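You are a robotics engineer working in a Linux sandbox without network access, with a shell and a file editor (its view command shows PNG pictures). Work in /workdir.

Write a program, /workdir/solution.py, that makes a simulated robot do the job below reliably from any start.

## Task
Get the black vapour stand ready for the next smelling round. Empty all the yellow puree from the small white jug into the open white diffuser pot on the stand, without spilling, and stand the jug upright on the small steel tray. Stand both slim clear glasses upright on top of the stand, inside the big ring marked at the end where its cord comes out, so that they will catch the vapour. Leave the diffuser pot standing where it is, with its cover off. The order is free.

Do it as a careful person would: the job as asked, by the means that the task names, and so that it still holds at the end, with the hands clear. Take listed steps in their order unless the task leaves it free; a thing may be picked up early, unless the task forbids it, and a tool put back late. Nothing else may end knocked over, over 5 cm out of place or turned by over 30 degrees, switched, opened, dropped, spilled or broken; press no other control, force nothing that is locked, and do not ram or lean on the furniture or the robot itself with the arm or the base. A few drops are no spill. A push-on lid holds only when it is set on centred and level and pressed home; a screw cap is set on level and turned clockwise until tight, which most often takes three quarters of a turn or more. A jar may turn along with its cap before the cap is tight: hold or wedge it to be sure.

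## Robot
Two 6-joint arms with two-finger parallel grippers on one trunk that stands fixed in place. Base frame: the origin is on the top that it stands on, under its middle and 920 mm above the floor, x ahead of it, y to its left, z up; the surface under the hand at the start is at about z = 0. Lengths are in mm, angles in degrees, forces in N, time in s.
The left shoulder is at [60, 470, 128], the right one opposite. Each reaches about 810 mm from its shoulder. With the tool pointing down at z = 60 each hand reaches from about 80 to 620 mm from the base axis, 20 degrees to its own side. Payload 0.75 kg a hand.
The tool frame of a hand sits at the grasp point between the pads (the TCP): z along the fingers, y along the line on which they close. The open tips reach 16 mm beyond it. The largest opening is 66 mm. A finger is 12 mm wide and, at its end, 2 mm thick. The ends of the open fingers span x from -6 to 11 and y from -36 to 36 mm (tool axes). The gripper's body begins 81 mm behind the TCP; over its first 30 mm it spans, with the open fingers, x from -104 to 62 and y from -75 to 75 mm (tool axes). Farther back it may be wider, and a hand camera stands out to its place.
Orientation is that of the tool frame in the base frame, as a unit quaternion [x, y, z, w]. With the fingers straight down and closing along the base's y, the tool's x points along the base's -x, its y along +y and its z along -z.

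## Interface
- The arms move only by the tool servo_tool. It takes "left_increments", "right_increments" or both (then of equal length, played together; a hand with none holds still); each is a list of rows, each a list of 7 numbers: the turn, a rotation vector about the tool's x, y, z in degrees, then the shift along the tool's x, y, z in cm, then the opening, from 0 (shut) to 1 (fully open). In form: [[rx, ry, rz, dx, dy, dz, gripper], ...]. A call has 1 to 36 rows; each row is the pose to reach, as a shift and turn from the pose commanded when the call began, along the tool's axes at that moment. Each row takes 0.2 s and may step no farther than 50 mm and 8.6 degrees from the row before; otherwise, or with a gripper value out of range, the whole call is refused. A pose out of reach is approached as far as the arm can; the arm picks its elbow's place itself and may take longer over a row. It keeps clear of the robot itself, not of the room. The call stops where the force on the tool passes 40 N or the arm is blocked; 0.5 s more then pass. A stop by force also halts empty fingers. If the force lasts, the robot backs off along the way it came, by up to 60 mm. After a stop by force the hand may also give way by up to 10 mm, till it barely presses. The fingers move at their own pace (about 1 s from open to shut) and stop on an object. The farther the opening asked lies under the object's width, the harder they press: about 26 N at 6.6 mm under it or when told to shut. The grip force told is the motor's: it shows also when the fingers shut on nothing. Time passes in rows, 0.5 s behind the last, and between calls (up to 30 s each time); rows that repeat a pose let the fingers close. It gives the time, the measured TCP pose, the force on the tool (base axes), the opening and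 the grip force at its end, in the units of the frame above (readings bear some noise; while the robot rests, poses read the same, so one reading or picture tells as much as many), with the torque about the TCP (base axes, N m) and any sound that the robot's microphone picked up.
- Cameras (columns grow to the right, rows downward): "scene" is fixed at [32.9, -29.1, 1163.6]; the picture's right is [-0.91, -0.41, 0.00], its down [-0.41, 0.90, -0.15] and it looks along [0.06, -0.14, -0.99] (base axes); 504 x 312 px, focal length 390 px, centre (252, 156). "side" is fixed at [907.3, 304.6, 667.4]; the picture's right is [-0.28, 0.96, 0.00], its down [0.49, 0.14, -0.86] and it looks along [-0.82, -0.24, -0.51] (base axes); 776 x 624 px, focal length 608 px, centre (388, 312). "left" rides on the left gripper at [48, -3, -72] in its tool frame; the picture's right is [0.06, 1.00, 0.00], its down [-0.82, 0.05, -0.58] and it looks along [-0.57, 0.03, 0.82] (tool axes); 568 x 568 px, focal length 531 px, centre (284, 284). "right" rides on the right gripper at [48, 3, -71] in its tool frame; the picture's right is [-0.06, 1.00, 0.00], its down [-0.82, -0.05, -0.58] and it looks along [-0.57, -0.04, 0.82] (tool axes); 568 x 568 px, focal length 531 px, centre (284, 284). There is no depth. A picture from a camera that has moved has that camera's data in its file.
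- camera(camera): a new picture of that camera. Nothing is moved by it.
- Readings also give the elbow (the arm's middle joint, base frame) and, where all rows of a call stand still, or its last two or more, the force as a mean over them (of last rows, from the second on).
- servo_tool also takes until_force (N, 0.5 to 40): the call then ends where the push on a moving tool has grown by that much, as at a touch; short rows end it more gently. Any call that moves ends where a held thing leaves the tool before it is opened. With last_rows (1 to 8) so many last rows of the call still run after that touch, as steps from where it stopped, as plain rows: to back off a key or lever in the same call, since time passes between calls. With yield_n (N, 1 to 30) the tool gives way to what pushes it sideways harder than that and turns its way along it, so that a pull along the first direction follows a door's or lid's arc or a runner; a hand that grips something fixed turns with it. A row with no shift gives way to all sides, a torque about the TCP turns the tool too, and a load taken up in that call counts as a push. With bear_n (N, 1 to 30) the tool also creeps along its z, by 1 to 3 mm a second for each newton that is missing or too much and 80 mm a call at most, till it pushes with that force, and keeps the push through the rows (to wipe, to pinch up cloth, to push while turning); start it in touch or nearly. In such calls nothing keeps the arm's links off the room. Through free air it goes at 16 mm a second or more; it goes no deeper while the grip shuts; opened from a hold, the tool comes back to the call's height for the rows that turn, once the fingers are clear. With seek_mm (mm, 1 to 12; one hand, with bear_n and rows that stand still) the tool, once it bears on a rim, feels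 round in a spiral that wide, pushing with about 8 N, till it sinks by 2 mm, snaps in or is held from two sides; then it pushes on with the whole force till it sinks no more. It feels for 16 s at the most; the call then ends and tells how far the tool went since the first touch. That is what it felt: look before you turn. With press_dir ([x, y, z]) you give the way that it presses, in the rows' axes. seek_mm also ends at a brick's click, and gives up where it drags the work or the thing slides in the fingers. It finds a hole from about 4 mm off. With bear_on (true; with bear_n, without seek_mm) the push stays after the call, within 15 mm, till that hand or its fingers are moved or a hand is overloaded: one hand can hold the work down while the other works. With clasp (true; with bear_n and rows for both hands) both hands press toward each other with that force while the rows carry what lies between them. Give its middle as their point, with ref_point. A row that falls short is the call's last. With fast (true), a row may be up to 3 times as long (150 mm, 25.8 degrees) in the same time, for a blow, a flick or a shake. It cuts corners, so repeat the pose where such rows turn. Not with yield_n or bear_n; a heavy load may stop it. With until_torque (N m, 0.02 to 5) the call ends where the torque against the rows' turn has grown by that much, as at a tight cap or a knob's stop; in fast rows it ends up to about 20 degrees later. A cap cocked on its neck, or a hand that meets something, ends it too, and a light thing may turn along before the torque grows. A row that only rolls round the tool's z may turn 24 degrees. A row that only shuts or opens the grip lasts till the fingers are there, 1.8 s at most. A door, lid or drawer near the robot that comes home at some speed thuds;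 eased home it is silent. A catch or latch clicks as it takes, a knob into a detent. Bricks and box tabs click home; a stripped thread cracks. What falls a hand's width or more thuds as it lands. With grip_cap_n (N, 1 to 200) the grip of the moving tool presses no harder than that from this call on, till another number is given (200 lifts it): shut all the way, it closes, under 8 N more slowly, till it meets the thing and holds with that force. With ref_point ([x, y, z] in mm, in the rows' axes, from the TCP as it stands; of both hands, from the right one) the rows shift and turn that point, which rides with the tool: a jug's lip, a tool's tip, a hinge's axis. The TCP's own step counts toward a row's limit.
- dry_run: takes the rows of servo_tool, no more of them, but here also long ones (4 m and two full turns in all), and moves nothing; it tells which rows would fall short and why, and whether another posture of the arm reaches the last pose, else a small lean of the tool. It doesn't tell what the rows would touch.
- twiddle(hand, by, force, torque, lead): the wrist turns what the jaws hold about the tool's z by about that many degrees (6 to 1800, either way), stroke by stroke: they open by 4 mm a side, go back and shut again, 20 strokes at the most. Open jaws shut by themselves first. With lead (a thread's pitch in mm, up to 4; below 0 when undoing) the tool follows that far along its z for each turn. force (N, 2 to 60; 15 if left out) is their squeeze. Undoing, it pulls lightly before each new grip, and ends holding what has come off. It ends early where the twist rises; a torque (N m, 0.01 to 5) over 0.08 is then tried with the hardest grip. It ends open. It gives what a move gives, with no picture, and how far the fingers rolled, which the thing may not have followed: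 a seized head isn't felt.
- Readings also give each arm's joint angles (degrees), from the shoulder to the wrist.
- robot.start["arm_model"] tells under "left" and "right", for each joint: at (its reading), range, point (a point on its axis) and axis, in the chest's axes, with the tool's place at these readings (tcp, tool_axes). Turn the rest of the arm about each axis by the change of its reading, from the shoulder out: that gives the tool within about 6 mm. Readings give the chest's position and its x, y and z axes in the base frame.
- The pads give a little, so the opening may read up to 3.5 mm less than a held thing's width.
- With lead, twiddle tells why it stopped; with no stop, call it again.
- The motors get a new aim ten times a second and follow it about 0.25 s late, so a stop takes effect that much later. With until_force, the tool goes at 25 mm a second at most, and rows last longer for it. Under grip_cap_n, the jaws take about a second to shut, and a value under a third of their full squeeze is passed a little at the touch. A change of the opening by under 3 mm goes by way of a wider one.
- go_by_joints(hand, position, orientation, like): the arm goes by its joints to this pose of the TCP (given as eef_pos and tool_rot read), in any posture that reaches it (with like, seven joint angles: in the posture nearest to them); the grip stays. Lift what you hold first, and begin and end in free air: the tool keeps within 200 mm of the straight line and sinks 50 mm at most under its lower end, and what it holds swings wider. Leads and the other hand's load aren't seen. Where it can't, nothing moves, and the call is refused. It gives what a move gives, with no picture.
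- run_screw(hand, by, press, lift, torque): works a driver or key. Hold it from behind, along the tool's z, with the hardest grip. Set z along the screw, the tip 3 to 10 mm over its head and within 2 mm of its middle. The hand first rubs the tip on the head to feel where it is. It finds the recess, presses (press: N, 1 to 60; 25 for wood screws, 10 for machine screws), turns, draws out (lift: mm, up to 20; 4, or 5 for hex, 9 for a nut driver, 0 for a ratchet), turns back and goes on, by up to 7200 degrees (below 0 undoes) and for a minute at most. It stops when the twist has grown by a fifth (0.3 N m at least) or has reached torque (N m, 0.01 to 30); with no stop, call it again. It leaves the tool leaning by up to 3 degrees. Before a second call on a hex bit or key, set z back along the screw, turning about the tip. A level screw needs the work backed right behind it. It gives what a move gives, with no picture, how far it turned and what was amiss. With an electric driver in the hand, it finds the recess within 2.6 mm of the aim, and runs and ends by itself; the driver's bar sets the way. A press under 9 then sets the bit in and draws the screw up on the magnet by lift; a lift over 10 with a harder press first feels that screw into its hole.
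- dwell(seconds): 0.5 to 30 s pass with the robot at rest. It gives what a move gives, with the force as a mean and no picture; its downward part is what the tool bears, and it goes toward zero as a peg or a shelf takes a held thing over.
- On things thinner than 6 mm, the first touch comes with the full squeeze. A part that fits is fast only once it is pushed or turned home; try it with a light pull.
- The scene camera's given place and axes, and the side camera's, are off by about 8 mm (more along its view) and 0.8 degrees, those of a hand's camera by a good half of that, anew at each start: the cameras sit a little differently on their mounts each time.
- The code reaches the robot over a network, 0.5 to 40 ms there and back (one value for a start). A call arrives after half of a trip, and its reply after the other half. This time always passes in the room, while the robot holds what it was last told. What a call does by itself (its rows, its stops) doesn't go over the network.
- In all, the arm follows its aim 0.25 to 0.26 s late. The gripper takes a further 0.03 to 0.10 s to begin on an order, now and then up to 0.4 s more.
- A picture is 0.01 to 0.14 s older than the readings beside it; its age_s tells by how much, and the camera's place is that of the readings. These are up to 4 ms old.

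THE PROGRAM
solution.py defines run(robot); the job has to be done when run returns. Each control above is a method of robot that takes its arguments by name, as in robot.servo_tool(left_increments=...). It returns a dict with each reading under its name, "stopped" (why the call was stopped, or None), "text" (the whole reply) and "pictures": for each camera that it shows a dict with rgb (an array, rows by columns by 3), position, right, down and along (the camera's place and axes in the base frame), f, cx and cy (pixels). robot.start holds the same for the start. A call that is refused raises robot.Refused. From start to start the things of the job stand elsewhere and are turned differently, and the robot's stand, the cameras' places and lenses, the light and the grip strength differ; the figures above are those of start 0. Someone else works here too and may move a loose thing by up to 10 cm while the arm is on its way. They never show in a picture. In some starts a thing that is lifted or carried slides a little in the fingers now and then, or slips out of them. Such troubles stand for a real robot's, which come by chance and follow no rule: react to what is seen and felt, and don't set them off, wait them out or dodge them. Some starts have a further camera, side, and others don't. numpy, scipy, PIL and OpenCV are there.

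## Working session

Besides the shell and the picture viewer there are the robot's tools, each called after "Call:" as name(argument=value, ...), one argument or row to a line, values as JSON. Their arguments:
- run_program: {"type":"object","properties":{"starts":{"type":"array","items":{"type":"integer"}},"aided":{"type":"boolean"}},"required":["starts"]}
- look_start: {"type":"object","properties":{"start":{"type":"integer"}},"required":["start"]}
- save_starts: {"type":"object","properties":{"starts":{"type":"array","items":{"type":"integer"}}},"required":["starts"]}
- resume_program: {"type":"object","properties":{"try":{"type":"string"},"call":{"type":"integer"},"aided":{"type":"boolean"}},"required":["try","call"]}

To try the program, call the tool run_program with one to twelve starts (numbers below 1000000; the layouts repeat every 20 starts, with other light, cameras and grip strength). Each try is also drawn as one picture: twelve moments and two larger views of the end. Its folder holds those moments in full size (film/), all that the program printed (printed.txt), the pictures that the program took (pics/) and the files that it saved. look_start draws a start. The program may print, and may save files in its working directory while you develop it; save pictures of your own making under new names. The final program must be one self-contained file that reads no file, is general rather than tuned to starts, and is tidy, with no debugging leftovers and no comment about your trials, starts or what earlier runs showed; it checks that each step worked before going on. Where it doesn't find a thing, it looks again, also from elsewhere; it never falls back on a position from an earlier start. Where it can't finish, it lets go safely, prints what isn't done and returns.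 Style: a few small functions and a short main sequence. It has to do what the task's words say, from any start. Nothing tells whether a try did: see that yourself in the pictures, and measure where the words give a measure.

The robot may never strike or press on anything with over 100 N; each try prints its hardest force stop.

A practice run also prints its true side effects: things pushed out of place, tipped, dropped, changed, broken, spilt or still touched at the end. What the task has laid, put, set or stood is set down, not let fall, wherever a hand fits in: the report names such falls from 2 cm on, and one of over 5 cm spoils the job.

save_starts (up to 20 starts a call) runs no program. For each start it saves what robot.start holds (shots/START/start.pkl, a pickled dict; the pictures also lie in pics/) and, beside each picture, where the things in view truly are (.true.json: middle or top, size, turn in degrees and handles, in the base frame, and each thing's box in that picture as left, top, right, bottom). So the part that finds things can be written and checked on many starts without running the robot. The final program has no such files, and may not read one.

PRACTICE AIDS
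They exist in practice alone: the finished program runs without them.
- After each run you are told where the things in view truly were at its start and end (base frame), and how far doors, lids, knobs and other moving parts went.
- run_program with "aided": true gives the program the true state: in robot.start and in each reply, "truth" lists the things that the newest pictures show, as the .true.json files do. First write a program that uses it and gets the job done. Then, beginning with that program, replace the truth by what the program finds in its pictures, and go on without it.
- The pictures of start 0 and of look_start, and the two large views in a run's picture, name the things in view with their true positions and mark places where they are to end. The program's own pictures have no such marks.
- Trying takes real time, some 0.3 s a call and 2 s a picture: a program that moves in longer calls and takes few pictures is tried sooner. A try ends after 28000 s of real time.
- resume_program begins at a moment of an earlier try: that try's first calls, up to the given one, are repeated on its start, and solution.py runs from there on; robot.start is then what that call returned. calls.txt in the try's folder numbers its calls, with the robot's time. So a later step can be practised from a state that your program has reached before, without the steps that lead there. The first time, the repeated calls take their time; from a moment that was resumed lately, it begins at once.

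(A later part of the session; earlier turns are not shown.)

```bash
cd /workdir && cat p5_job.py
```

```text
# ---------------------------------------------------------------- looking

EYE, GAZE = np.array([47., 0, -72]), np.array([-.454, 0, .891])  # a hand camera, and a line of sight between the fingers
TOP = {'pot': 77, 'jug': 100, 'glass': 98, 'tray': 4}
SURE = {'pot': .35, 'jug': .4, 'glass': .27, 'tray': .3, 'stand': .17, 'handle': .35}  # scores that chance doesn't reach


def viewpoints(arm, point):
    """Postures from which the hand's camera sees the point, and how poor the view from each is."""
    azimuth, pitch, distance = grid(range(0, 360, 15), (60, 75, 90, 105, 120), (240, 300, 370, 450)).T
    tools = shift(*point) @ aim(azimuth, pitch) @ shift(*-(EYE + distance[:, None] * GAZE).T)
    q = inverse(arm.hand, tools, 1)
    rays = point + np.linspace(.2, 1, 12)[:, None] * (apply(tools, EYE[None]) - point)
    hidden = (30 - to_things(rays, arm.cell.things).min(1)).clip(0)
    usable = arm.room(q, floor=CLUTTER) > arm.cell.margin
    return q[usable], (distance / 100 + np.abs(pitch - 100) / 20 + hidden / 8)[usable]


def look_at(cell, point, whim=0.):
    """A picture of the point by the hand that sees it best; with whim, from a place of chance."""
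    options = []
    for arm in cell.arms:
        q, poorness = viewpoints(arm, point)
        costs = poorness + np.abs(q - arm.joints()).max(1) / 100 + whim * cell.random.random(len(q))
        options += [(cost, arm, posture) for cost, posture in zip(costs, q)]
    if options:
        _, arm, posture = min(options, key=lambda option: option[0])
        arm.travel(posture)
        return arm.view()


def covers(view, points):
    """Which points lie well within the picture, clear of the fingers and not too far off."""
    u, v = np.moveaxis(view.pixels(inv(view.pose), points) - view.centre, -1, 0) / view.f
    rays = view.pose[:3, 3] - points
    return ((np.abs(u) < np.where(v < -.2, .44, .24)) & (np.abs(v) < .42)
            & (norm(rays, axis=1) < 480) & (rays[:, 2] > .55 * norm(rays, axis=1)))


def first_views(cell):
    """Pictures in which to seek the stand: from the fixed cameras, then from the hands, all round."""
    yield from map(cell.view, cell.fixed)
    for x, y in grid((300, -200, 50), (0, -250, 250)):
        yield look_at(cell, np.array([x, y, POT_RIM]))


def find_stand(cell):
    """Roughly where the pot and the stand under it are."""
    for view in filter(None, first_views(cell)):
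        for _, pot in search([view], 'pot', around(shift(z=PLATE), 700, STEP['pot']), 4, 0 if view.motors is None else 25)[:2]:
            score, stand = search([view], 'stand', around(pot @ shift(z=-PLATE), 215, STEP['stand']))[0]
            if score > SURE['stand']:
                return shift(*pot[:2, 3], PLATE), shift(z=-stand[2, 3]) @ stand
    raise Trouble('the stand with the pot was not seen')


def take_bearings(cell):
    """Find the pot and the stand, and by looking at pot and jug from varied postures, the errors of arms and cameras."""
    cell.things['pot'], cell.things['stand'] = find_stand(cell)
    views = [cell.view(camera) for camera in cell.fixed]
    rough = {'pot': cell.things['pot'], 'stand': cell.things['stand'], 'jug': search(views, 'jug', table_spots(cell, 'jug'))[0][1]}
    marks = [('pot', 'jug')] * len(views)
    for arm in reversed(cell.arms):
        visited = [arm.joints()]
        for name in ('pot', 'pot', 'pot', 'pot', 'jug', 'jug'):
            q, poorness = viewpoints(arm, rough[name][:3, 3] + (0, 0, TOP[name]))
            if len(q):
                novelty = norm((q[:, None] - visited) * (1, 1, 1, 1.5, 1.5, .3), axis=2).min(1)
                visited.append(q[(novelty - 14 * poorness + cell.random.normal(0, 5, len(q))).argmax()])
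                arm.travel(visited[-1])
                views.append(arm.view())
                marks.append([name])
    poses, errors = calibrate(views, marks, rough)
    cell.things.update(pot=poses['pot'], stand=poses['stand'])
    cell.errors.update(errors)
    cell.margin, cell.overview = 25, views[:len(cell.fixed)]


def on_plate(cell, points):
    return (np.abs(apply(inv(cell.things['stand']), points)[:, :2]) < (215, 110)).all(1)


def on_tray(cell, points):
    return (np.abs(apply(inv(cell.things.get('tray', shift(9e3))), points)[:, :2]) < (62, 57)).all(1)


def free_spots(cell, name, near, reach):
    """Places on table, tray or stand, within reach of `near`, where the thing could be standing."""
    spots = around(near, reach, STEP[kind_of(name)])
    spots[:, 2] = np.where(on_plate(cell, spots) & (kind_of(name) == 'glass'), PLATE, TRAY_FLOOR * on_tray(cell, spots))
    return spots[to_things(spots + (0, 0, 20), cell.without(name, 'tray')) > 15]


def table_spots(cell, name):
    """The free spots on the robot's side of the table."""
    spots = free_spots(cell, name, cell.things['stand'] @ shift(100, -150), 600)
    return spots[apply(inv(cell.things['stand']), spots)[:, 1] > -400]


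def seek(cell, name, spots):
    """Look at the spots in their order, then round again from elsewhere; gives the picture that shows the thing."""
    kind = kind_of(name)
    top = (0, 0, TOP[kind])
    for whim in (0, 4):
        left = spots
        while len(left):
            view, seen = look_at(cell, left[0] + top, whim), norm(left - left[0], axis=1) < 40
            if view:
                seen |= covers(view, left + top)
                score, pose = search([view], kind, left[seen])[0]
                if score > .7 * SURE[kind] and (score < SURE[kind] or norm(pose[:3, 3] - left[0]) > 40):
                    view = look_at(cell, pose[:3, 3] + top, whim + 2) or view
                    score, pose = search([view], kind, around(pose, 30, STEP[kind]), 2)[0]
                if score > SURE[kind]:
                    cell.things[name] = pose
                    return view
            left = left[~seen]
    raise Trouble(f'the {name} was not seen')


def find(cell, name):
    """Find a thing: from where it last was outward, else where the fixed cameras suggest."""
    kind, last = kind_of(name), cell.things.pop(name, None)
    spots = table_spots(cell, name)
    if last is None:
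        hints = search(cell.overview, kind, spots[spots[:, 2] < PLATE], 8)
        order = np.min([norm(spots - pose[:3, 3], axis=1) + 12 * k for k, (_, pose) in enumerate(hints)], 0)
    else:
        order = norm(spots - last[:3, 3], axis=1)
    return seek(cell, name, spots[order.argsort()])


def glance(cell, name):
    """Follow a big thing with the fixed cameras, in case it has been moved."""
    kind, last = kind_of(name), cell.things[name]
    views = [cell.view(camera) for camera in cell.fixed]
    score, pose = search(views, kind, around(last, 130, STEP[kind]))[0]
    if apart(pose, last) > 6 and score > max(.8 * SURE[kind], refine(views, kind, last, (4, 4, 0, 0, 0, 0))[0] + .05):
        cell.things[name] = pose
    return apart(cell.things[name], last) > 0


# ---------------------------------------------------------------- picking up and setting down

BACK, HIGH, LIFT = 80., 200., 165.  # how far a hand backs off, and how high it and its load then rise
OPENING, WIDTH = {'jug': .5, 'glass': 1.}, {'jug': (5, 18), 'glass': (27, 41)}
ENOUGH, AMPLE = 5., 20.  # clearances


def raised(poses, height):
    return shift(z=(height - poses[..., 2, 3]).clip(0)) @ poses


def way_in(tools):
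    """The tool's way down from above, and in along its own axis."""
    before = tools @ shift(z=-BACK)
    return np.stack([raised(before, HIGH), raised(before, HIGH - 50), before, tools @ shift(z=-BACK / 2), tools], -3)


def access(arm, name, places, grip):
    """For each bend of the wrist and place: the room to take or leave the thing there, and the postures above it."""
    gap = 66 * OPENING[kind_of(name)]
    empty, room = arm.postures(way_in(places @ grip), gap=gap, without=[name])
    ups = np.stack([shift(z=35.) @ places, raised(places, LIFT - 50), raised(places, LIFT)], -3) @ grip
    loaded, loaded_room = arm.postures(ups, gap=gap / 2, load=name, grip=grip)
    return np.minimum(room, loaded_room), empty[..., 0, :], loaded[..., -1, :]


def best(merits):
    return np.unravel_index(merits.argmax(), merits.shape)


def sight(arm, name, place, grip):
    """Where the thing before the hand now stands; trouble if it has left its place."""
    from_side = name == 'jug' and grip[2, 2] > -.7
    look, reach = ('handle', (12, 0, 9, 0, 0, 0)) if from_side else (kind_of(name), (12, 12, 0, 0, 0, 0))
    score, seen = refine([arm.view()], look, place, reach)
    if score < .7 * SURE[look] or apart(seen, place) > 10:
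        raise Trouble(f'the {name} is no longer where it was')
    return seen


def grasp(arm, name, place, grip, above):
    """Come down by the posture `above`, make sure the thing is still at its place, and shut the fingers on it."""
    arm.travel(above)
    arm.errand = name, place @ grip
    arm.jaws(OPENING[kind_of(name)])
    for back, mm in ((BACK, 20), (35., 12)):
        arm.slide(place @ grip @ shift(z=-back), mm)
        arm.settle(place @ grip @ shift(z=-back), 3)
        place = sight(arm, name, place, grip)
    arm.slide(place @ grip, 7)
    arm.settle(place @ grip, 2)
    arm.grip = inv(place) @ arm.pose()
    arm.grip = arm.grip @ shift(y=difference(arm.grip, grip)[1])
    arm.jaws(0)
    arm.held = name
    check_hold(arm)


def holds(arm):
    narrow, wide = WIDTH[kind_of(arm.held)]
    return narrow < arm.read('grip_width') < wide


def check_hold(arm):
    if not holds(arm):
        raise Trouble(f'the {arm.held} is not in the fingers')


def lift(arm):
    place = arm.pose() @ inv(arm.grip)
    arm.slide(shift(z=30.) @ place @ arm.grip, 6)
    check_hold(arm)
    arm.slide(raised(place, LIFT) @ arm.grip)
    check_hold(arm)


def set_down(arm, place):
    """Lower the load till the place bears it: the hand then stops sinking and feels a push."""
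    tool, level = place @ arm.grip, 48.
    arm.errand = arm.held, tool
    arm.slide(shift(z=level) @ tool)
    check_hold(arm)
    free = arm.read('wrist_force')[2]
    for _ in range(25):
        error = arm.error(tool)
        height, step = -error[0, 2], np.clip(-error[0, 2] - 13, 4, 12)
        if height < -16:
            break
        if height > 16:
            free = max(free, arm.read('wrist_force')[2])
        if height > 5:
            arm.bias[:2] += .5 * error[0, :2].clip(-6, 6)
        level -= step
        arm.slide(shift(z=level) @ tool, 3)
        if arm.read('wrist_force')[2] > free + 4 and height + arm.error(tool)[0, 2] < .75 * step:
            return check_hold(arm)
    raise Trouble(f'the {arm.held} met no ground')


def let_go(arm):
    """Open the fingers, back out the way they came and rise."""
    name, tool = arm.errand
    if arm.held:
        place = arm.pose() @ inv(arm.grip)
        arm.cell.things[name], tool = shift(*place[:3, 3]) @ turn('z', heading(place)), arm.pose()
    arm.jaws(OPENING[kind_of(name)])
    arm.held, arm.errand, arm.bias, way = None, None, np.zeros(6), way_in(tool)
    if arm.pose()[2, 3] < way[0, 2, 3] - 15:
        arm.slide(way[2], 10)
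        arm.slide(way[0], 20)
        arm.settle(way[0], 10)
    arm.jaws(1.)


def carry(arm, room, postures, dislikes=0.):
    """Carry the load to the best of the roomy postures that it can get to upright; gives that one's index."""
    merit = np.where(room > ENOUGH, room.clip(max=AMPLE) - dislikes - np.abs(postures - arm.joints()).max(-1) / 15, -999)
    for _ in range(4):
        k = best(merit)
        if merit[k] > -999:
            try:
                arm.way_to(postures[k], arm.joints(), arm.held, arm.grip)
            except Trouble:
                merit[np.abs(postures - postures[k]).max(-1) < 30] = -999
            else:
                arm.travel(postures[k])
                check_hold(arm)
                return k[1]
    raise Trouble(f'the {arm.held} cannot be brought to its place')


def put(arm, places, dislikes=0.):
    """Stand the load on one of the places."""
    room, _, above = access(arm, arm.held, places, arm.grip)
    place = places[carry(arm, room, above, dislikes)]
    feel(arm)
    set_down(arm, place)
    let_go(arm)


def feel(arm):
    """See how the load now lies in the fingers: by the hand's camera, and the jug's swing by the fixed ones."""
    pose, pivot = arm.pose() @ inv(arm.grip), shift(*arm.grip[:3, 3])
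    looks = [([arm.view()], 'glass', (6, 1, 12, 0, 12, 0))] if arm.held != 'jug' else [
        ([arm.view()], 'handle', (3, 0, 12, 0, 12, 0)), ([arm.cell.view(c) for c in arm.cell.fixed], 'jug', (4, 6, 0, 0, 0, 16))]
    for views, look, reach in looks:
        score, seen = refine(views, look, pose, reach, pivot)
        if score > .7 * SURE[look]:
            pose = seen
    arm.grip = inv(pose) @ arm.pose()


def recover(cell):
    """Stand what is still held on a free place near where it was, and get the hands clear."""
    for arm in cell.arms:
        if arm.held and holds(arm):
            lift(arm)
            spots = shift(*around(cell.things[arm.held], 120, 30).T * [[1], [1], [0]])
            spots = spots[to_things(spots[:, None, :3, 3], cell.without(arm.held))[:, 0] > 50]
            places = (spots[:, None] @ turn('z', YAW[::2])).reshape(-1, 4, 4)
            put(arm, places, apart(places, cell.things[arm.held]) / 10)
        elif arm.errand:
            arm.held = None
            let_go(arm)



# ---------------------------------------------------------------- the jug

LIP, TILTS = np.array([39., 0, 99]), np.arange(0, 131, 5.)
HOLDS = [(shift(-71, 0, 65) @ aim(90 * side, pitch) @ shift(-2, 0, -2), abs(pitch - 30) / 2)
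         for side in (1, -1) for pitch in (30, 22, 38)]  # one finger through the handle, and how little each is liked
PINCHES = [shift(-55, 0, 88) @ aim(0, pitch) @ turn('z', roll) for pitch in (90, 70, 105, 50) for roll in (0, 180)]
YAW = np.arange(0, 360, 10.)


def pouring(pot, azimuths):
    """The jug's poses as it tips about its lip, which comes down over the pot's mouth."""
    height = np.interp(TILTS, (0, 45, 70, 140), (115, 58, 27, 22)) + POT_RIM
    back = np.interp(TILTS, (0, 70, 100, 140), (30, 12, 8, 0))
    return shift(*pot[:2, 3]) @ turn('z', azimuths)[..., None, :, :] @ shift(-back, 0, height) @ turn('y', TILTS) @ shift(*-LIP)


def pour_access(arm, grip):
    """For each bend and azimuth: the room to pour, and the posture in which it begins."""
    tools = pouring(arm.cell.things['pot'], YAW)[:, ::2] @ grip
    q, room = arm.postures(tools, gap=12, load='jug', grip=grip, without=['pot'])
    room = np.minimum(room, arm.postures(tools, gap=12, without=['jug'])[1])
    return np.fmin(room, (q[..., 2].min(-1) - STRETCHED) / 2), q[..., 0, :]


def tray_places(cell):
    return shift(*cell.things['tray'][:2, 3], TRAY_FLOOR) @ turn('z', YAW)


def jug_holds(cell, places):
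    """For each arm and hold: the merit of taking the jug at the places, given that it must pour and reach the tray."""
    for arm in cell.arms:
        for grip, dislike in HOLDS:
            later = np.minimum(pour_access(arm, grip)[0].max(1), access(arm, 'jug', tray_places(cell), grip)[0].max(1))
            if later.max() > ENOUGH:
                room, above, _ = access(arm, 'jug', places, grip)
                room = np.minimum(room, later.max())
                merit = room.clip(max=AMPLE) - dislike - 3 * (later < AMPLE)[:, None]
                yield np.where(room > ENOUGH, merit, -99), arm, grip, above


def turn_jug(cell):
    """Pinch the top of the handle and slide the jug round on the table, to where a hand can take it."""
    jug = cell.things['jug']
    moves = grid((0, -45, 45), (0, -45, 45), [0], [0], [0], range(-150, 151, 15))
    places = jug @ nudge(moves)
    merits = np.max([np.full(len(places), -99)] + [merit.max(0) for merit, *_ in jug_holds(cell, places)], 0)
    merits = merits - norm(moves * (.12, .12, 0, 0, 0, .04), axis=1)
    for k in np.argsort(-merits)[:min(40, (merits > -50).sum())]:
        path = jug @ nudge(np.outer(np.linspace(0, 1, 10), moves[k]))
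        for arm in cell.arms:
            for grip in PINCHES:
                q, room = arm.postures(way_in(path[[0, -1]] @ grip), gap=33, without=['jug'])
                room = np.minimum(room.min(1), arm.postures(path @ grip, gap=12, load='jug', grip=grip, floor=-50)[1])
                if room.max() > 2 * ENOUGH:
                    grasp(arm, 'jug', jug, grip, q[room.argmax(), 0, 0])
                    arm.follow(jug @ nudge(np.outer(np.linspace(0, 1, 36), moves[k])) @ arm.grip)
                    return let_go(arm)
    raise Trouble('no hand can take the jug where it stands')


def take_jug(cell):
    """Take the jug by its handle, turning it first where it must be."""
    for _ in range(3):
        jug = cell.things['jug']
        options = list(jug_holds(cell, jug[None]))
        if options and max(option[0].max() for option in options) > ENOUGH:
            merit, arm, grip, above = max(options, key=lambda option: option[0].max())
            grasp(arm, 'jug', jug, grip, above[best(merit)])
            lift(arm)
            return arm
        turn_jug(cell)
        find(cell, 'jug')
    raise Trouble('the jug could not be turned to a hand')


def pour(cell, arm):
    """Tip the jug over the pot stage by stage, let it drain, and right it again whatever happens."""
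    glance(cell, 'pot')
    azimuth = YAW[carry(arm, *pour_access(arm, arm.grip))]
    feel(arm)
    tools, done = pouring(cell.things['pot'], azimuth) @ arm.grip, 0
    try:
        for end in np.searchsorted(TILTS, (35, 55, *range(65, 140, 10))):
            arm.follow(tools[done:end])
            done = end
            check_hold(arm)
            arm.settle(tools[end - 1], 5)
        cell.call('dwell', seconds=6)
    finally:
        arm.bias[2] = max(arm.bias[2], 0) + 15
        arm.follow(tools[done::-1])


def is_full(view, jug):
    """Whether puree shows on the jug's floor, in a picture from above."""
    mouth = np.zeros(view.light.shape, np.uint8)
    cv2.fillPoly(mouth, [np.int32(view.pixels(inv(view.pose) @ jug, circle(25, 100)))], 1)
    return view.tints['yellow'][mouth > 0].mean() > .08


def serve_jug(cell):
    """Look at the jug and do what it still needs; gives whether it was done already."""
    full = is_full(find(cell, 'jug'), cell.things['jug'])
    if not full and apart(cell.things['jug'], cell.things['tray']) < 28:
        return True
    arm = take_jug(cell)
    feel(arm)
    if full:
        pour(cell, arm)
    glance(cell, 'tray')
    put(arm, tray_places(cell))
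    return False


# ---------------------------------------------------------------- the glasses

GLASS_GRIPS = [(shift(z=72) @ aim(0, pitch) @ turn('z', roll) @ shift(-3), (90 - pitch) / 6 + roll / 90)
               for pitch in (90, 75, 60, 45) for roll in (0, 180)]
GLASS_YAW = np.arange(0, 360, 20.)


def ring_places(cell, name):
    """Places for a glass well inside the ring, clear of what stands there, and how little each is liked."""
    ring = cell.things['stand'] @ RING
    radius, angle = grid((0, 30, 50, 62, 72), range(0, 360, 20)).T
    spots = ring @ turn('z', angle) @ shift(radius)
    gap = to_things(spots[:, None, :3, 3] + (0, 0, 40), cell.without(name, 'stand'))[:, 0] - 20
    keep = (gap > 10) & ((radius > 0) | (angle == 0))
    dislike = (radius - 50).clip(0) / 4 + (25 - gap).clip(0) / 3
    return (spots[keep, None] @ turn('z', GLASS_YAW)).reshape(-1, 4, 4), np.repeat(dislike[keep], len(GLASS_YAW))


def serve_glass(cell, name):
    """Look at the glass and stand it in the ring; gives whether it stood there already."""
    find(cell, name)
    if apart(cell.things[name], cell.things['stand'] @ RING) < 78 and cell.things[name][2, 3] > PLATE / 2:
        return True
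    picks, (places, dislikes) = cell.things[name] @ turn('z', GLASS_YAW), ring_places(cell, name)
    options = []
    for arm in cell.arms:
        for grip, dislike in GLASS_GRIPS:
            room, above, _ = access(arm, name, picks, grip)
            if room.max() > ENOUGH and AMPLE - dislike > max([option[0] for option in options], default=-99):
                later = access(arm, name, places, grip)[0]
                later = np.where(later > ENOUGH, later.clip(max=AMPLE) - dislikes, -999).max(1)
                merit = (room.clip(max=AMPLE) + later[:, None]) / 2 - dislike - np.abs(above[..., [3, 5]]).sum(-1) / 100
                k = best(np.where(room > ENOUGH, merit, -999))
                options.append((merit[k], arm, grip, picks[k[1]], above[k]))
    merit, arm, grip, pick, above = max(options, key=lambda option: option[0], default=[-999] * 5)
    if merit < -99:
        raise Trouble(f'no hand can bring the {name} to the ring')
    grasp(arm, name, pick, grip, above)
    lift(arm)
    put(arm, places, dislikes)
    return False


# ---------------------------------------------------------------- the job

GLASSES = 'first glass', 'second glass'


def survey(cell):
    if not cell.overview:
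        take_bearings(cell)
    for name in ('tray', 'jug', *GLASSES):
        if name not in cell.things:
            find(cell, name)
    return True


def park(cell):
    for arm in cell.arms:
        arm.travel(PARKED)
    return True


def achieve(cell, aim, step, *arguments):
    """Repeat a step till it reports that its aim is met, getting out of any trouble in between."""
    for _ in range(6):
        try:
            recover(cell)
            if step(cell, *arguments):
                return True
        except Trouble as trouble:
            print(f'{aim}: {trouble}')
    print(f'NOT DONE: {aim}')
    return False


def run(robot):
    cell = Cell(robot)
    if achieve(cell, 'find the things', survey):
        achieve(cell, 'empty the jug and stand it on the tray', serve_jug)
        for name in GLASSES:
            achieve(cell, f'stand the {name} in the ring', serve_glass, name)
    achieve(cell, 'get the hands clear', park)
```

```bash
cd /workdir && cat dbg.py build.sh lg.sh ov.py; ls runs runs/010_start7
```

```text
# ================= development tracing (not part of the final program)
import time as _time, pickle as _pickle, functools as _ft, traceback as _tb, os as _os
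np.set_printoptions(precision=1, suppress=True, linewidth=220)
_S = {'cell': None, 'views': [], 'depth': 0, 't0': _time.time(), 'truth': {}, 'n': 0}
def _say(*a): print('%5.0f %4.0f #%d' % (_S['cell'].reading['time'] if _S['cell'] else 0, _time.time() - _S['t0'], _S['n']), ' ' * _S['depth'], *a)
def _p(T): return '(%.1f %.1f %.1f y%.0f t%.1f)' % (*T[:3, 3], np.degrees(np.arctan2(T[1, 0], T[0, 0])), np.degrees(np.arccos(min(1, T[2, 2]))))
def _f(a):
    if isinstance(a, np.ndarray): return _p(a) if a.shape == (4, 4) else str(a) if a.size <= 12 else 'arr%d' % len(a)
    if isinstance(a, Arm): return a.hand
    if isinstance(a, View): return '%s@%d' % (a.camera, a.number)
    if isinstance(a, (list, tuple)): return '[' + ' '.join(_f(x) for x in a[:3]) + ']'
    if isinstance(a, (float, np.floating)): return '%.2f' % a
    if isinstance(a, dict): return ' '.join('%s=%s' % (k, _f(v)) for k, v in a.items())
    return '' if isinstance(a, Cell) else str(a)
def _trace(owner, name, enter=False, after=None, quiet_inside=False):
    get = (lambda: owner[name]) if isinstance(owner, dict) else (lambda: getattr(owner, name))
    try: f = get()
    except (KeyError, AttributeError): return
    @_ft.wraps(f)
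    def g(*a, **k):
        if _S.get('quiet'): return f(*a, **k)
        if enter: _say('>', name, *map(_f, a))
        _S['depth'] += enter; _S['quiet'] = quiet_inside
        try: r = f(*a, **k)
        except Trouble as e:
            if enter: _say('!', name, e)
            raise
        finally: _S['depth'] -= enter; _S['quiet'] = False
        if after: _say(name, after(r, *a))
        elif not enter: _say(name, *map(_f, a), '->', _f(r))
        return r
    owner.__setitem__(name, g) if isinstance(owner, dict) else setattr(owner, name, g)
_G = globals()
for _n in 'take_bearings find seek glance grasp lift set_down let_go turn_jug take_jug pour serve_jug serve_glass put sight'.split(): _trace(_G, _n, True)
_trace(_G, 'search', quiet_inside=True); _trace(_G, 'refine'); _trace(_G, 'calibrate', quiet_inside=True, after=lambda r, *a: _f(r[0]) + ' ' + _f(r[1]))
_trace(Arm, 'travel', after=lambda r, a, q: '%s %s at %s' % (a.hand, q, a.pose()[:3, 3]))
_trace(Arm, 'settle', after=lambda r, a, p, *x: 'err %s bias %s' % (difference(a.pose(), p), a.bias))
_trace(Arm, 'jaws', after=lambda r, a, o: 'w %s f %s' % (a.read('grip_width'), a.read('grasp_force')))
_trace(Arm, 'slide', after=lambda r, a, p, *x: 'to %s err %s F %s w %s' % (p[:3, 3], a.pose()[:3, 3] - p[:3, 3], a.read('wrist_force'), a.read('grip_width')))
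_trace(_G, 'is_full', after=lambda r, *a: str(r))
_trace(_G, 'feel', after=lambda r, a: 'grip %s thing %s' % (difference(np.eye(4), a.grip)[:3], _p(a.pose() @ inv(a.grip))))
def _truth(r):
    for t in r.get('truth') or []:
        if t['name'] in ('milk jug', 'aroma glass', 'mist diffuser', 'catch tray'):
            key = (t['name'], tuple(t.get('centre', t.get('top'))), t.get('yaw'), t.get('tilt'))
            if key not in _S['truth']:
                _S['truth'][key] = 1; _say('   TRUTH', *key)
_init, _call, _view = Cell.__init__, Cell.call, Cell.view
def _i(self, robot):
    _init(self, robot); _S['cell'] = self
    camera = robot.camera
    class R:
        def __getattr__(s, n): return getattr(robot, n)
        def camera(s, **k): r = camera(**k); _S['n'] += 1; _truth(r); return r
    self.robot = R()
def _c(self, control, **k):
    r = _call(self, control, **k); _S['n'] += 1
    if r: _say('STOPPED', r, '|', self.reading['left_wrist_force'], self.reading['right_wrist_force'])
    for l in self.reading['text'].split('\n'):
        if any(w in l.lower() for w in ('sound', 'hear', 'thud', 'short')): _say('TEXT', l[:200])
    return r
def _v(self, camera, motors=None):
    v = _view(self, camera, motors); v.number = len(_S['views'])
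    _S['views'].append(dict(camera=camera, motors=motors, told=v.told, pose=v.pose, f=v.f, centre=v.centre, jpg=cv2.imencode('.png', v.rgb[..., ::-1])[1], things=dict(self.things),
                            held=[(a.held, a.grip, a.pose()) for a in self.arms if a.held]))
    return v
Cell.__init__, Cell.call, Cell.view = _i, _c, _v
_run = run
def run(robot):
    try: _run(robot)
    except Exception: print(_tb.format_exc()[-900:])
    _say('END', _f(_S['cell'].things)); print('=' * 2600)
    _pickle.dump(dict(views=_S['views'], errors=_S['cell'].errors, things=_S['cell'].things), open('log.pkl', 'wb'))
#!/bin/bash
cd /workdir
cat p1_geometry.py p2_room.py p3_vision.py p4_arm.py p5_job.py > sol.py
if [ "$1" = final ]; then cp sol.py solution.py; else cat sol.py dbg.py > solution.py; fi
python3 -m py_compile solution.py && wc -l sol.py
#!/bin/bash
# lg.sh RUN START [from-pattern] [to-pattern]
f=/workdir/runs/$(printf %03d $1)_start$2/printed.txt
awk -v a="${3:-.}" -v b="${4:-NEVERMATCH}" '$0~a{p=1} p&&$0~b{exit} p' $f | grep -v -E "slide|settle|travel|> seek|^\.$|====" | sed -E 's/ +/ /g' | cut -c1-${W:-170}
"""overlay: python3 ov.py RUN n n n ... -> v/ov.png"""
import sys, pickle, glob, cv2, numpy as np
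exec(open('/workdir/sol.py').read())
def load(run):
    if '_' in str(run): return pickle.load(open(glob.glob('/workdir/runs/%03d_start%s' % (int(run.split('_')[0]), run.split('_')[1]))[0] + '/log.pkl', 'rb'))
    d = glob.glob('/workdir/runs/%03d_*' % int(run))[0]
    return pickle.load(open(d + '/log.pkl', 'rb'))
def mkview(r):
    rgb = cv2.imdecode(r['jpg'], 1)[..., ::-1].copy(); T = r['told']
    v = View(dict(rgb=rgb, right=T[:3,0], down=T[:3,1], along=T[:3,2], position=T[:3,3], f=r['f'], cx=r['centre'][0]+.5, cy=r['centre'][1]+.5), r['camera'], r['motors'])
    v.pose = r['pose']; return v
def draw(im, v, kind, pose, col=(0,0,255), s=1):
    for sort, w, _, facing, pts in LOOKS[kind]:
        rel = inv(v.pose) @ pose
        if (apply(rel, pts[0])[:,2] < 20).any(): continue
        for u in v.trace(rel, facing, pts)[0]:
            if np.abs(u).max() < 5000: cv2.circle(im, (int((u[0]+.5)*s*16), int((u[1]+.5)*s*16)), 20, col, -1, cv2.LINE_AA, 4)
def bright(rgb, g=.65):
    return np.ascontiguousarray((255*(rgb[..., ::-1]/255.)**g).astype(np.uint8))
def sheet(ims, cols=3, size=568):
    ims = [cv2.resize(i, (size, int(i.shape[0]*size/i.shape[1]))) for i in ims]
    ims = [np.pad(i, ((0, size-i.shape[0]), (0,0), (0,0))) for i in ims]
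    cols = min(cols, len(ims))
    while len(ims) % cols: ims.append(0*ims[0])
    return np.vstack([np.hstack(ims[k:k+cols]) for k in range(0, len(ims), cols)])
if __name__ == '__main__':
    L = load(sys.argv[1]); ims = []
    for n in map(int, sys.argv[2:]):
        r = L['views'][n]; v = mkview(r); im = bright(v.rgb)
        held = [h[0] for h in r['held']]
        for name, pose in r['things'].items():
            if kind_of(name) in LOOKS and name not in held:
                draw(im, v, kind_of(name), pose)
                if name == 'jug': draw(im, v, 'handle', pose, (0,255,0))
        for name, grip, tool in r['held']:
            draw(im, v, kind_of(name), tool @ inv(grip), (255,0,255))
            if name == 'jug': draw(im, v, 'handle', tool @ inv(grip), (0,255,0))
        cv2.putText(im, '%s %d' % (r['camera'], n), (5, 20), 0, .7, (0,255,255), 2); ims.append(im)
    cv2.imwrite('/workdir/v/ov.png', sheet(ims, 3 if len(ims) != 4 else 2, 568 if len(ims) <= 6 else 420))
runs:
003_start7
004_start0
005_start0
005_start1
005_start10
006_start0
007_start1
008_start1
009_start2
009_start3
009_start4
009_start5
010_start22
010_start24
010_start25
010_start6
010_start7
010_start8

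runs/010_start7:
calls.txt
film
film.png
log.pkl
pics
printed.txt
solution.py
```

```bash
cd /workdir && W=170 ./lg.sh 010 7 | head -120
```

```text
awk: fatal: cannot open file `/workdir/runs/008_start7/printed.txt' for reading: No such file or directory
```

```bash
cd /workdir && W=170 ./lg.sh 10 7 | head -110
```

```text
 0 0 #0 > take_bearings 
 0 1 #1 TRUTH milk jug (43.0, 239.0, 50.0) -99.0 0
 0 1 #1 TRUTH mist diffuser (-150.0, 129.0, 114.0) 121.0 0
 0 1 #1 TRUTH catch tray (-157.0, 366.0, 4.0) 169.0 None
 0 1 #1 TRUTH aroma glass (10.0, 135.0, 49.0) 140.0 0
 0 1 #1 TRUTH aroma glass (98.0, 70.0, 49.0) -67.0 0
 0 3 #1 search [scene@0] pot arr61529 4 0 -> [[0.62 (-163.4 128.5 75.0 y0 t0.0)] [0.33 (-525.5 122.0 75.0 y0 t0.0)] [0.29 (-544.2 122.1 75.0 y0 t0.0)]]
 0 18 #1 search [scene@0] stand arr2253 -> [[0.36 (-207.8 -31.4 0.0 y91 t0.0)] [0.14 (-231.8 -29.3 0.0 y88 t0.0)] [0.10 (-303.1 57.5 0.0 y144 t0.0)]]
 0 30 #3 search [scene@1 side@2] jug arr11272 -> [[0.31 (42.0 252.1 0.0 y80 t0.0)] [0.14 (-432.4 193.4 0.0 y-3 t0.0)] [0.09 (-97.1 412.5 0.0 y-99 t0.0)]]
 89 156 #80 calibrate pot=(-152.9 127.8 75.0 y-2 t0.0) stand=(-197.5 -31.0 0.0 y91 t0.0) jug=(42.7 257.4 0.0 y81 t0.0) left=[-0.5 -0.3 0.2 0.9 0.7 -2.5 2.8 2.7 4.9 0.1 0.
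 89 156 #80 > find tray
 89 163 #80 search [scene@1 side@2] tray arr5009 8 -> [[0.43 (-159.7 365.2 0.0 y168 t0.0)] [0.31 (-178.1 373.7 0.0 y77 t0.0)] [0.28 (-164.2 340.9 0.0 y163 t0.0)]]
 120 186 #87 search [left@15] tray arr340 -> [[0.59 (-161.0 364.7 0.0 y169 t0.0)] [0.29 (-128.7 358.3 0.0 y169 t0.0)] [0.26 (-189.5 370.5 0.0 y168 t0.0)]]
 120 186 #87 > find jug
 120 191 #87 search [scene@1 side@2] jug arr11282 8 -> [[0.64 (42.6 257.3 0.0 y81 t0.0)] [0.30 (57.7 255.3 0.0 y65 t0.0)] [0.17 (-418.8 195.1 0.0 y-4 t0.0)]]
 128 199 #90 search [left@16] jug arr782 -> [[0.61 (42.6 257.6 0.0 y81 t0.0)] [0.23 (65.1 202.7 0.0 y-97 t0.0)] [0.14 (40.1 320.7 0.0 y65 t0.0)]]
 128 199 #90 > find first glass
 128 201 #90 search [scene@1 side@2] glass arr43869 8 -> [[0.27 (7.4 135.2 0.0 y0 t0.0)] [0.24 (-140.6 317.1 4.0 y0 t0.0)] [0.22 (95.5 70.8 0.0 y0 t0.0)]]
 133 204 #92 search [left@17] glass arr2879 -> [[0.60 (6.6 134.3 0.0 y0 t0.0)] [0.44 (94.9 70.0 0.0 y0 t0.0)] [0.22 (14.2 165.4 0.0 y0 t0.0)]]
 133 204 #92 > find second glass
 133 205 #92 search [scene@1 side@2] glass arr43443 8 -> [[0.24 (-140.6 317.1 4.0 y0 t0.0)] [0.22 (95.5 70.8 0.0 y0 t0.0)] [0.13 (-112.8 397.1 4.0 y0 t0.0)]]
 136 209 #95 search [left@18] glass arr3187 -> [[0.20 (-138.6 322.5 4.0 y0 t0.0)] [0.09 (-106.4 216.2 0.0 y0 t0.0)] [0.08 (-126.4 382.3 4.0 y0 t0.0)]]
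 138 212 #97 search [left@19] glass arr317 2 -> [[0.27 (-141.7 320.1 4.0 y0 t0.0)] [0.14 (-166.1 324.1 4.0 y0 t0.0)]]
 140 216 #100 search [left@20] glass arr2948 -> [[0.58 (95.4 69.6 0.0 y0 t0.0)] [0.27 (97.7 76.2 0.0 y0 t0.0)] [0.19 (114.9 44.4 0.0 y0 t0.0)]]
 140 216 #100 > serve_jug 
 140 216 #100 > find jug
 142 219 #102 search [left@21] jug arr719 -> [[0.69 (41.8 256.8 0.0 y81 t0.0)] [0.23 (2.1 212.0 0.0 y-103 t0.0)] [0.21 (64.7 202.6 0.0 y-98 t0.0)]]
 142 219 #102 is_full True
 142 219 #102 > take_jug 
 142 220 #102 > turn_jug 
 142 221 #102 > grasp left jug (41.8 256.8 0.0 y81 t0.0) (-55.0 0.0 88.0 y0 t180.0) [ 95.8 -16.8 113.1 -0. 83.7 -3.4]
 152 229 #107 jaws w 33.0 f 0.0
 152 230 #108 > sight left jug (41.8 256.8 0.0 y81 t0.0) (-55.0 0.0 88.0 y0 t180.0)
 152 231 #109 refine [left@22] jug (41.8 256.8 0.0 y81 t0.0) [12 12 0] -> [0.15 (42.8 251.3 0.0 y81 t0.0)]
 152 231 #109 ! sight the jug is no longer where it was
 152 231 #109 ! grasp the jug is no longer where it was
 152 231 #109 ! turn_jug the jug is no longer where it was
 152 231 #109 ! take_jug the jug is no longer where it was
 152 231 #109 ! serve_jug the jug is no longer where it was
empty the jug and stand it on the tray: the jug is no longer where it was
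 152 231 #109 > let_go left
 154 232 #110 jaws w 33.0 f 0.1
 157 234 #113 jaws w 65.9 f 0.1
 157 234 #113 > serve_jug 
 157 234 #113 > find jug
 158 237 #115 search [left@23] jug arr684 -> [[0.67 (42.8 257.3 0.0 y81 t0.0)] [0.17 (-61.2 149.7 0.0 y45 t0.0)] [0.17 (-61.8 167.8 0.0 y57 t0.0)]]
 158 237 #115 is_full True
 158 237 #115 > take_jug 
 158 238 #115 > turn_jug 
 158 239 #115 > grasp left jug (42.8 257.3 0.0 y81 t0.0) (-55.0 0.0 88.0 y0 t180.0) [ 95.6 -16.9 113.2 -0. 83.7 -3.8]
 164 244 #117 jaws w 33.0 f 0.2
 165 245 #118 > sight left jug (42.8 257.3 0.0 y81 t0.0) (-55.0 0.0 88.0 y0 t180.0)
 165 246 #119 refine [left@24] jug (42.8 257.3 0.0 y81 t0.0) [12 12 0] -> [0.18 (42.7 256.8 0.0 y81 t0.0)]
 165 246 #119 ! sight the jug is no longer where it was
 165 246 #119 ! grasp the jug is no longer where it was
 165 246 #119 ! turn_jug the jug is no longer where it was
 165 246 #119 ! take_jug the jug is no longer where it was
 165 246 #119 ! serve_jug the jug is no longer where it was
empty the jug and stand it on the tray: the jug is no longer where it was
 165 246 #119 > let_go left
 166 247 #120 jaws w 33.0 f 0.0
 170 250 #123 jaws w 65.9 f 0.0
 170 250 #123 > serve_jug 
 170 250 #123 > find jug
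 171 253 #125 search [left@25] jug arr687 -> [[0.63 (42.8 257.9 0.0 y81 t0.0)] [0.20 (-61.0 150.4 0.0 y45 t0.0)] [0.15 (-61.6 168.8 0.0 y56 t0.0)]]
 171 253 #125 is_full True
 171 253 #125 > take_jug 
 171 254 #125 > turn_jug 
 171 255 #125 > grasp left jug (42.8 257.9 0.0 y81 t0.0) (-55.0 0.0 88.0 y0 t180.0) [ 95.5 -17. 113.3 -0. 83.8 -3.4]
 176 259 #127 jaws w 33.1 f 0.2
 177 260 #128 > sight left jug (42.8 257.9 0.0 y81 t0.0) (-55.0 0.0 88.0 y0 t180.0)
 177 261 #129 refine [left@26] jug (42.8 257.9 0.0 y81 t0.0) [12 12 0] -> [0.20 (42.5 257.0 0.0 y81 t0.0)]
 177 261 #129 ! sight the jug is no longer where it was
 177 261 #129 ! grasp the jug is no longer where it was
 177 261 #129 ! turn_jug the jug is no longer where it was
 177 261 #129 ! take_jug the jug is no longer where it was
 177 261 #129 ! serve_jug the jug is no longer where it was
empty the jug and stand it on the tray: the jug is no longer where it was
 177 261 #129 > let_go left
 178 262 #130 jaws w 33.1 f 0.1
 182 264 #133 jaws w 66.1 f 0.0
 182 264 #133 > serve_jug 
 182 264 #133 > find jug
 183 267 #135 search [left@27] jug arr688 -> [[0.63 (42.6 257.8 0.0 y81 t0.0)] [0.18 (-61.3 150.1 0.0 y45 t0.0)] [0.13 (-64.1 170.5 0.0 y59 t0.0)]]
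 183 267 #135 is_full True
 183 267 #135 > take_jug 
 183 268 #135 > turn_jug 
 183 269 #135 > grasp left jug (42.6 257.8 0.0 y81 t0.0) (-55.0 0.0 88.0 y0 t180.0) [ 95.5 -17. 113.3 -0. 83.8 -3.3]
 188 273 #137 jaws w 33.2 f 0.0
 188 273 #138 > sight left jug (42.6 257.8 0.0 y81 t0.0) (-55.0 0.0 88.0 y0 t180.0)
 188 274 #139 refine [left@28] jug (42.6 257.8 0.0 y81 t0.0) [12 12 0] -> [0.19 (42.5 257.1 0.0 y81 t0.0)]
 188 274 #139 ! sight the jug is no longer where it was
 188 274 #139 ! grasp the jug is no longer where it was
 188 274 #139 ! turn_jug the jug is no longer where it was
 188 274 #139 ! take_jug the jug is no longer where it was
 188 274 #139 ! serve_jug the jug is no longer where it was
empty the jug and stand it on the tray: the jug is no longer where it was
 188 274 #139 > let_go left
 190 276 #140 jaws w 33.2 f 0.1
 193 278 #143 jaws w 66.0 f 0.0
 193 278 #143 > serve_jug 
 193 278 #143 > find jug
 194 281 #145 search [left@29] jug arr690 -> [[0.63 (42.9 258.2 0.0 y81 t0.0)] [0.16 (-61.2 150.6 0.0 y45 t0.0)] [0.16 (-62.2 169.6 0.0 y57 t0.0)]]
 194 281 #145 is_full True
 194 281 #145 > take_jug 
 194 282 #145 > turn_jug 
 194 283 #145 > grasp left jug (42.9 258.2 0.0 y81 t0.0) (-55.0 0.0 88.0 y0 t180.0) [ 95.5 -17.1 113.3 -0. 83.8 -3.4]
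 200 288 #147 jaws w 32.9 f 0.1
 201 288 #148 > sight left jug (42.9 258.2 0.0 y81 t0.0) (-55.0 0.0 88.0 y0 t180.0)
 201 289 #149 refine [left@30] jug (42.9 258.2 0.0 y81 t0.0) [12 12 0] -> [0.18 (42.7 256.9 0.0 y81 t0.0)]
```

```bash
cd /workdir && python3 ov.py 10_7 21 22 24 26
```

```text
(no output)
```

View /workdir/v/ov.png

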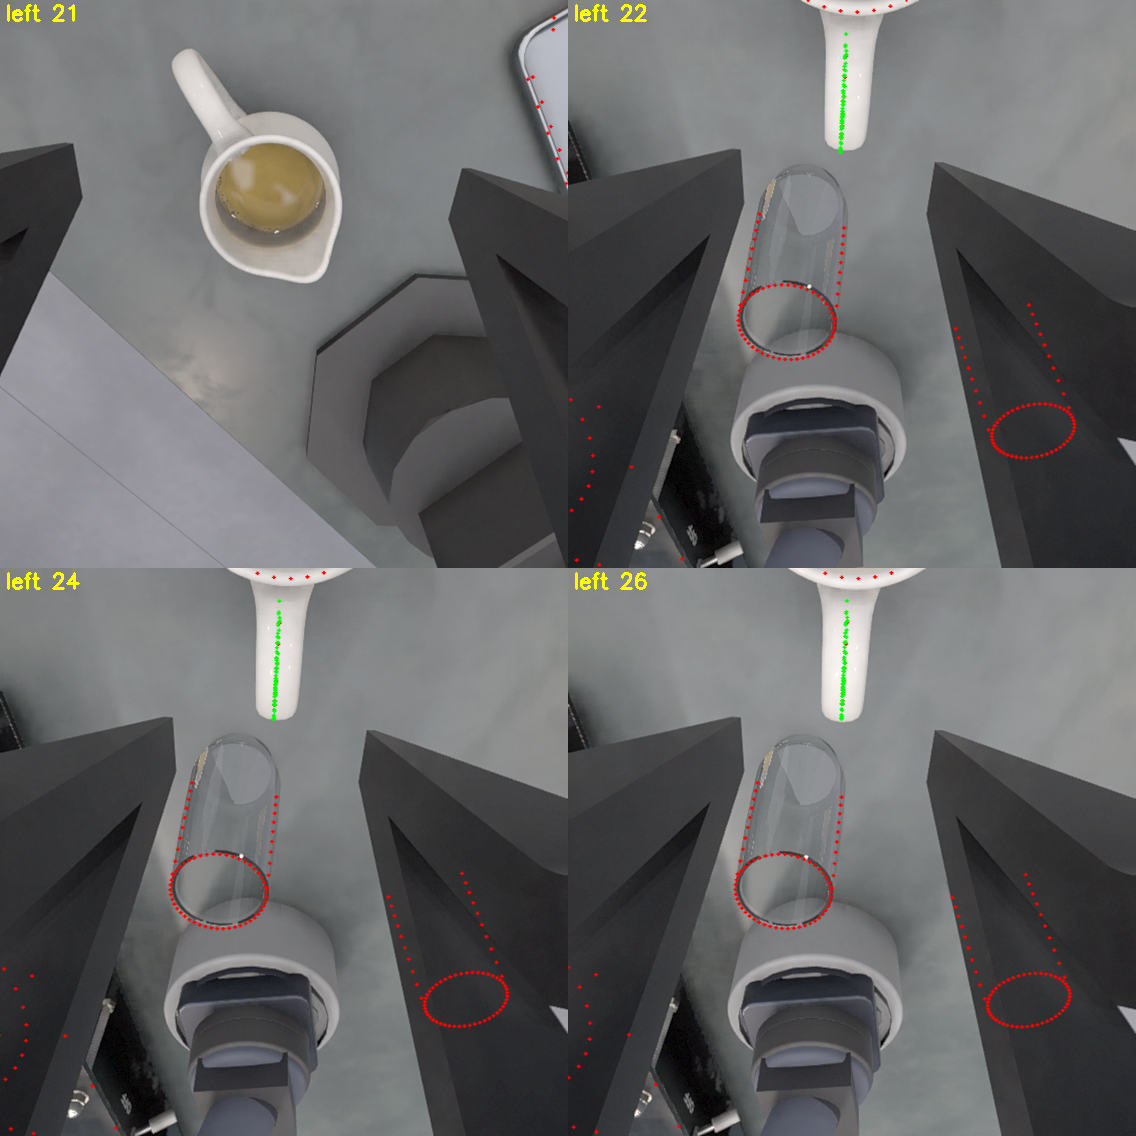

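```bash
cd /workdir && W=200 ./lg.sh 10 25 "serve_jug" "serve_glass" | head -70
```

```text
 104 181 #68 > serve_jug 
 104 181 #68 > find jug
 111 190 #74 search [right@20] jug arr826 -> [[0.70 (108.1 -248.3 0.0 y-45 t0.0)] [0.27 (166.7 -249.5 0.0 y-31 t0.0)] [0.22 (162.2 -226.7 0.0 y-8 t0.0)]]
 111 190 #74 is_full True
 111 190 #74 > take_jug 
 111 192 #74 > grasp right jug (108.1 -248.3 0.0 y-45 t0.0) (-71.0 -0.7 67.7 y-90 t120.0) [149.8 -24.5 139.3 -56.7 89.8 118.9]
 117 198 #77 jaws w 32.8 f 0.1
 119 199 #78 > sight right jug (108.1 -248.3 0.0 y-45 t0.0) (-71.0 -0.7 67.7 y-90 t120.0)
 119 200 #79 refine [right@21] handle (108.1 -248.3 0.0 y-45 t0.0) [12 0 9] -> [0.71 (107.1 -247.3 -0.7 y-45 t0.0)]
 120 201 #80 > sight right jug (107.1 -247.3 -0.7 y-45 t0.0) (-71.0 -0.7 67.7 y-90 t120.0)
 120 203 #81 refine [right@22] handle (107.1 -247.3 -0.7 y-45 t0.0) [12 0 9] -> [0.50 (107.0 -247.2 -1.1 y-45 t0.0)]
 124 206 #83 jaws w 11.9 f 32.6
 124 206 #83 > lift right
 128 212 #86 TRUTH milk jug (91.0, -234.0, 202.0) 135.0 5
 128 214 #88 TRUTH milk jug (91.0, -234.0, 202.0) 135.0 4
 128 214 #88 refine [right@23] handle (110.0 -249.7 154.8 y-44 t2.6) [3 0 12] (-71.0 -1.8 68.4 y0 t0.0) -> [0.35 (118.9 -258.2 160.6 y-44 t15.4)]
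 128 215 #88 refine [scene@24 side@25] jug (118.9 -258.2 160.6 y-44 t15.4) [4 6 0] (-71.0 -1.8 68.4 y0 t0.0) -> [0.09 (117.0 -267.5 162.2 y-49 t15.4)]
 128 215 #88 feel grip [-67.2 -1.8 80.3] thing (118.9 -258.2 160.6 y-44 t15.4)
 128 215 #88 > pour right
 128 215 #88 > glance pot
 128 216 #89 TRUTH milk jug (91.0, -234.0, 203.0) 134.0 5
 128 218 #90 search [scene@26 side@27] pot arr2121 -> [[0.67 (301.8 152.9 75.0 y0 t0.0)] [0.29 (300.0 161.6 75.0 y0 t0.0)] [0.25 (310.7 151.5 75.0 y0 t0.0)]]
 137 228 #97 TRUTH milk jug (212.0, 181.0, 203.0) 159.0 20
 137 228 #98 TRUTH milk jug (212.0, 181.0, 202.0) 159.0 20
 137 230 #99 refine [right@28] handle (233.8 171.8 153.3 y-20 t2.3) [3 0 12] (-67.2 -1.8 80.3 y0 t0.0) -> [0.30 (235.7 171.6 165.4 y-20 t3.0)]
 137 230 #99 refine [scene@29 side@30] jug (235.7 171.6 165.4 y-20 t3.0) [4 6 0] (-67.2 -1.8 80.3 y0 t0.0) -> [0.07 (239.0 188.8 164.6 y-1 t3.0)]
 137 230 #99 feel grip [-66.7 -1.8 70.6] thing (235.7 171.6 165.4 y-20 t3.0)
 171 297 #123 > glance tray
 171 298 #124 TRUTH milk jug (213.0, 183.0, 204.0) 160.0 23
 171 300 #125 search [scene@31 side@32] tray arr665 -> [[0.31 (259.8 -219.4 0.0 y-4 t0.0)] [0.21 (261.0 -192.2 0.0 y-3 t0.0)] [0.19 (235.4 -218.2 0.0 y-4 t0.0)]]
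 171 300 #125 > put right arr36
 177 308 #130 TRUTH milk jug (249.0, -197.0, 194.0) 109.0 21
 177 309 #131 TRUTH milk jug (249.0, -198.0, 193.0) 109.0 21
 177 310 #132 refine [right@33] handle (258.4 -220.0 154.8 y-71 t1.9) [3 0 12] (-66.7 -1.8 70.6 y0 t0.0) -> [0.25 (257.1 -217.2 142.0 y-71 t2.4)]
 177 311 #132 refine [scene@34 side@35] jug (257.1 -217.2 142.0 y-71 t2.4) [4 6 0] (-66.7 -1.8 70.6 y0 t0.0) -> [0.18 (251.2 -223.2 142.0 y-80 t2.4)]
 177 311 #132 feel grip [-67.9 -1.8 79.6] thing (257.1 -217.2 142.0 y-71 t2.4)
 177 311 #132 > set_down right (259.4 -219.4 4.0 y-70 t0.0)
 187 321 #138 > let_go right
 188 323 #139 jaws w 32.9 f 0.2
 194 328 #143 jaws w 66.1 f 0.1
 194 328 #143 > serve_jug 
 194 328 #143 > find jug
 197 331 #146 TRUTH milk jug (238.0, -189.0, 54.0) 117.0 0
 197 332 #146 search [right@36] jug arr904 -> [[0.70 (244.6 -205.5 4.0 y-63 t0.0)] [0.15 (287.7 -222.1 4.0 y15 t0.0)] [0.14 (247.7 -398.2 0.0 y103 t0.0)]]
 197 332 #146 is_full False
```

```bash
cd /workdir && grep -n -i -B3 -A12 "left the tool" runs/010_start8/printed.txt | cut -c1-200 | head -60; python3 ov.py 10_8 50 51 60 61 62 63
```

```text
218-  285  452 #221    jaws w 34.9 f 33.3
219-  285  452 #221   > lift left
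220-  286  454 #222    slide to [ 70.8 108.4 100.4] err [ -0.1   4.5 -16.9] F [0.4, 1.2, -9.6] w 34.9
221:  288  457 #223    STOPPED stopped in row 8 (left hand): the held thing left the tool; the commanded pose is now the measured one | [0.4, -3.9, 5.3] [-0.9, -0.4, -1.2]
222:  288  457 #223    ! lift the left arm was stopped: stopped in row 8 (left hand): the held thing left the tool; the commanded pose is now the measured one
223:  288  457 #223   ! serve_glass the left arm was stopped: stopped in row 8 (left hand): the held thing left the tool; the commanded pose is now the measured one
224:stand the first glass in the ring: the left arm was stopped: stopped in row 8 (left hand): the held thing left the tool; the commanded pose is now the measured one
225-  288  457 #223  > let_go left
226-  290  458 #224   jaws w 65.9 f 0.1
227-  291  459 #225   slide to [ 68.3 104.8 152. ] err [ 0.9 -0.1 -0.9] F [1.0, -6.2, 6.0] w 65.9
228-  292  460 #226   slide to [ 68.3 104.8 200. ] err [ -0.3   0.3 -15.3] F [1.1, -0.1, -7.9] w 65.9
229-  293  461 #227   slide to [ 68.3 104.8 200. ] err [-0.1 -0.1 -3.4] F [-0.4, 0.0, -8.8] w 65.9
230-  293  461 #227   settle err [ 0.2  0.1 -3.4  0.1 -0.7  0.1] bias [ 0.2 -0.2 10.5 -1.2 -0.  -0.1]
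231-  294  462 #228   jaws w 65.9 f 0.1
232-  294  462 #228  > serve_glass  first glass
233-  294  462 #228   > find  first glass
234-  294  463 #228    > seek  first glass arr55297
235-  296  464 #229     travel left [ 86.5   5.2  80.4   7.  107.7  27.9] at [ 57.3 130.3 246.2]
236-  296  465 #230        TRUTH aroma glass (67.0, 35.0, 18.0) 178.0 92
```

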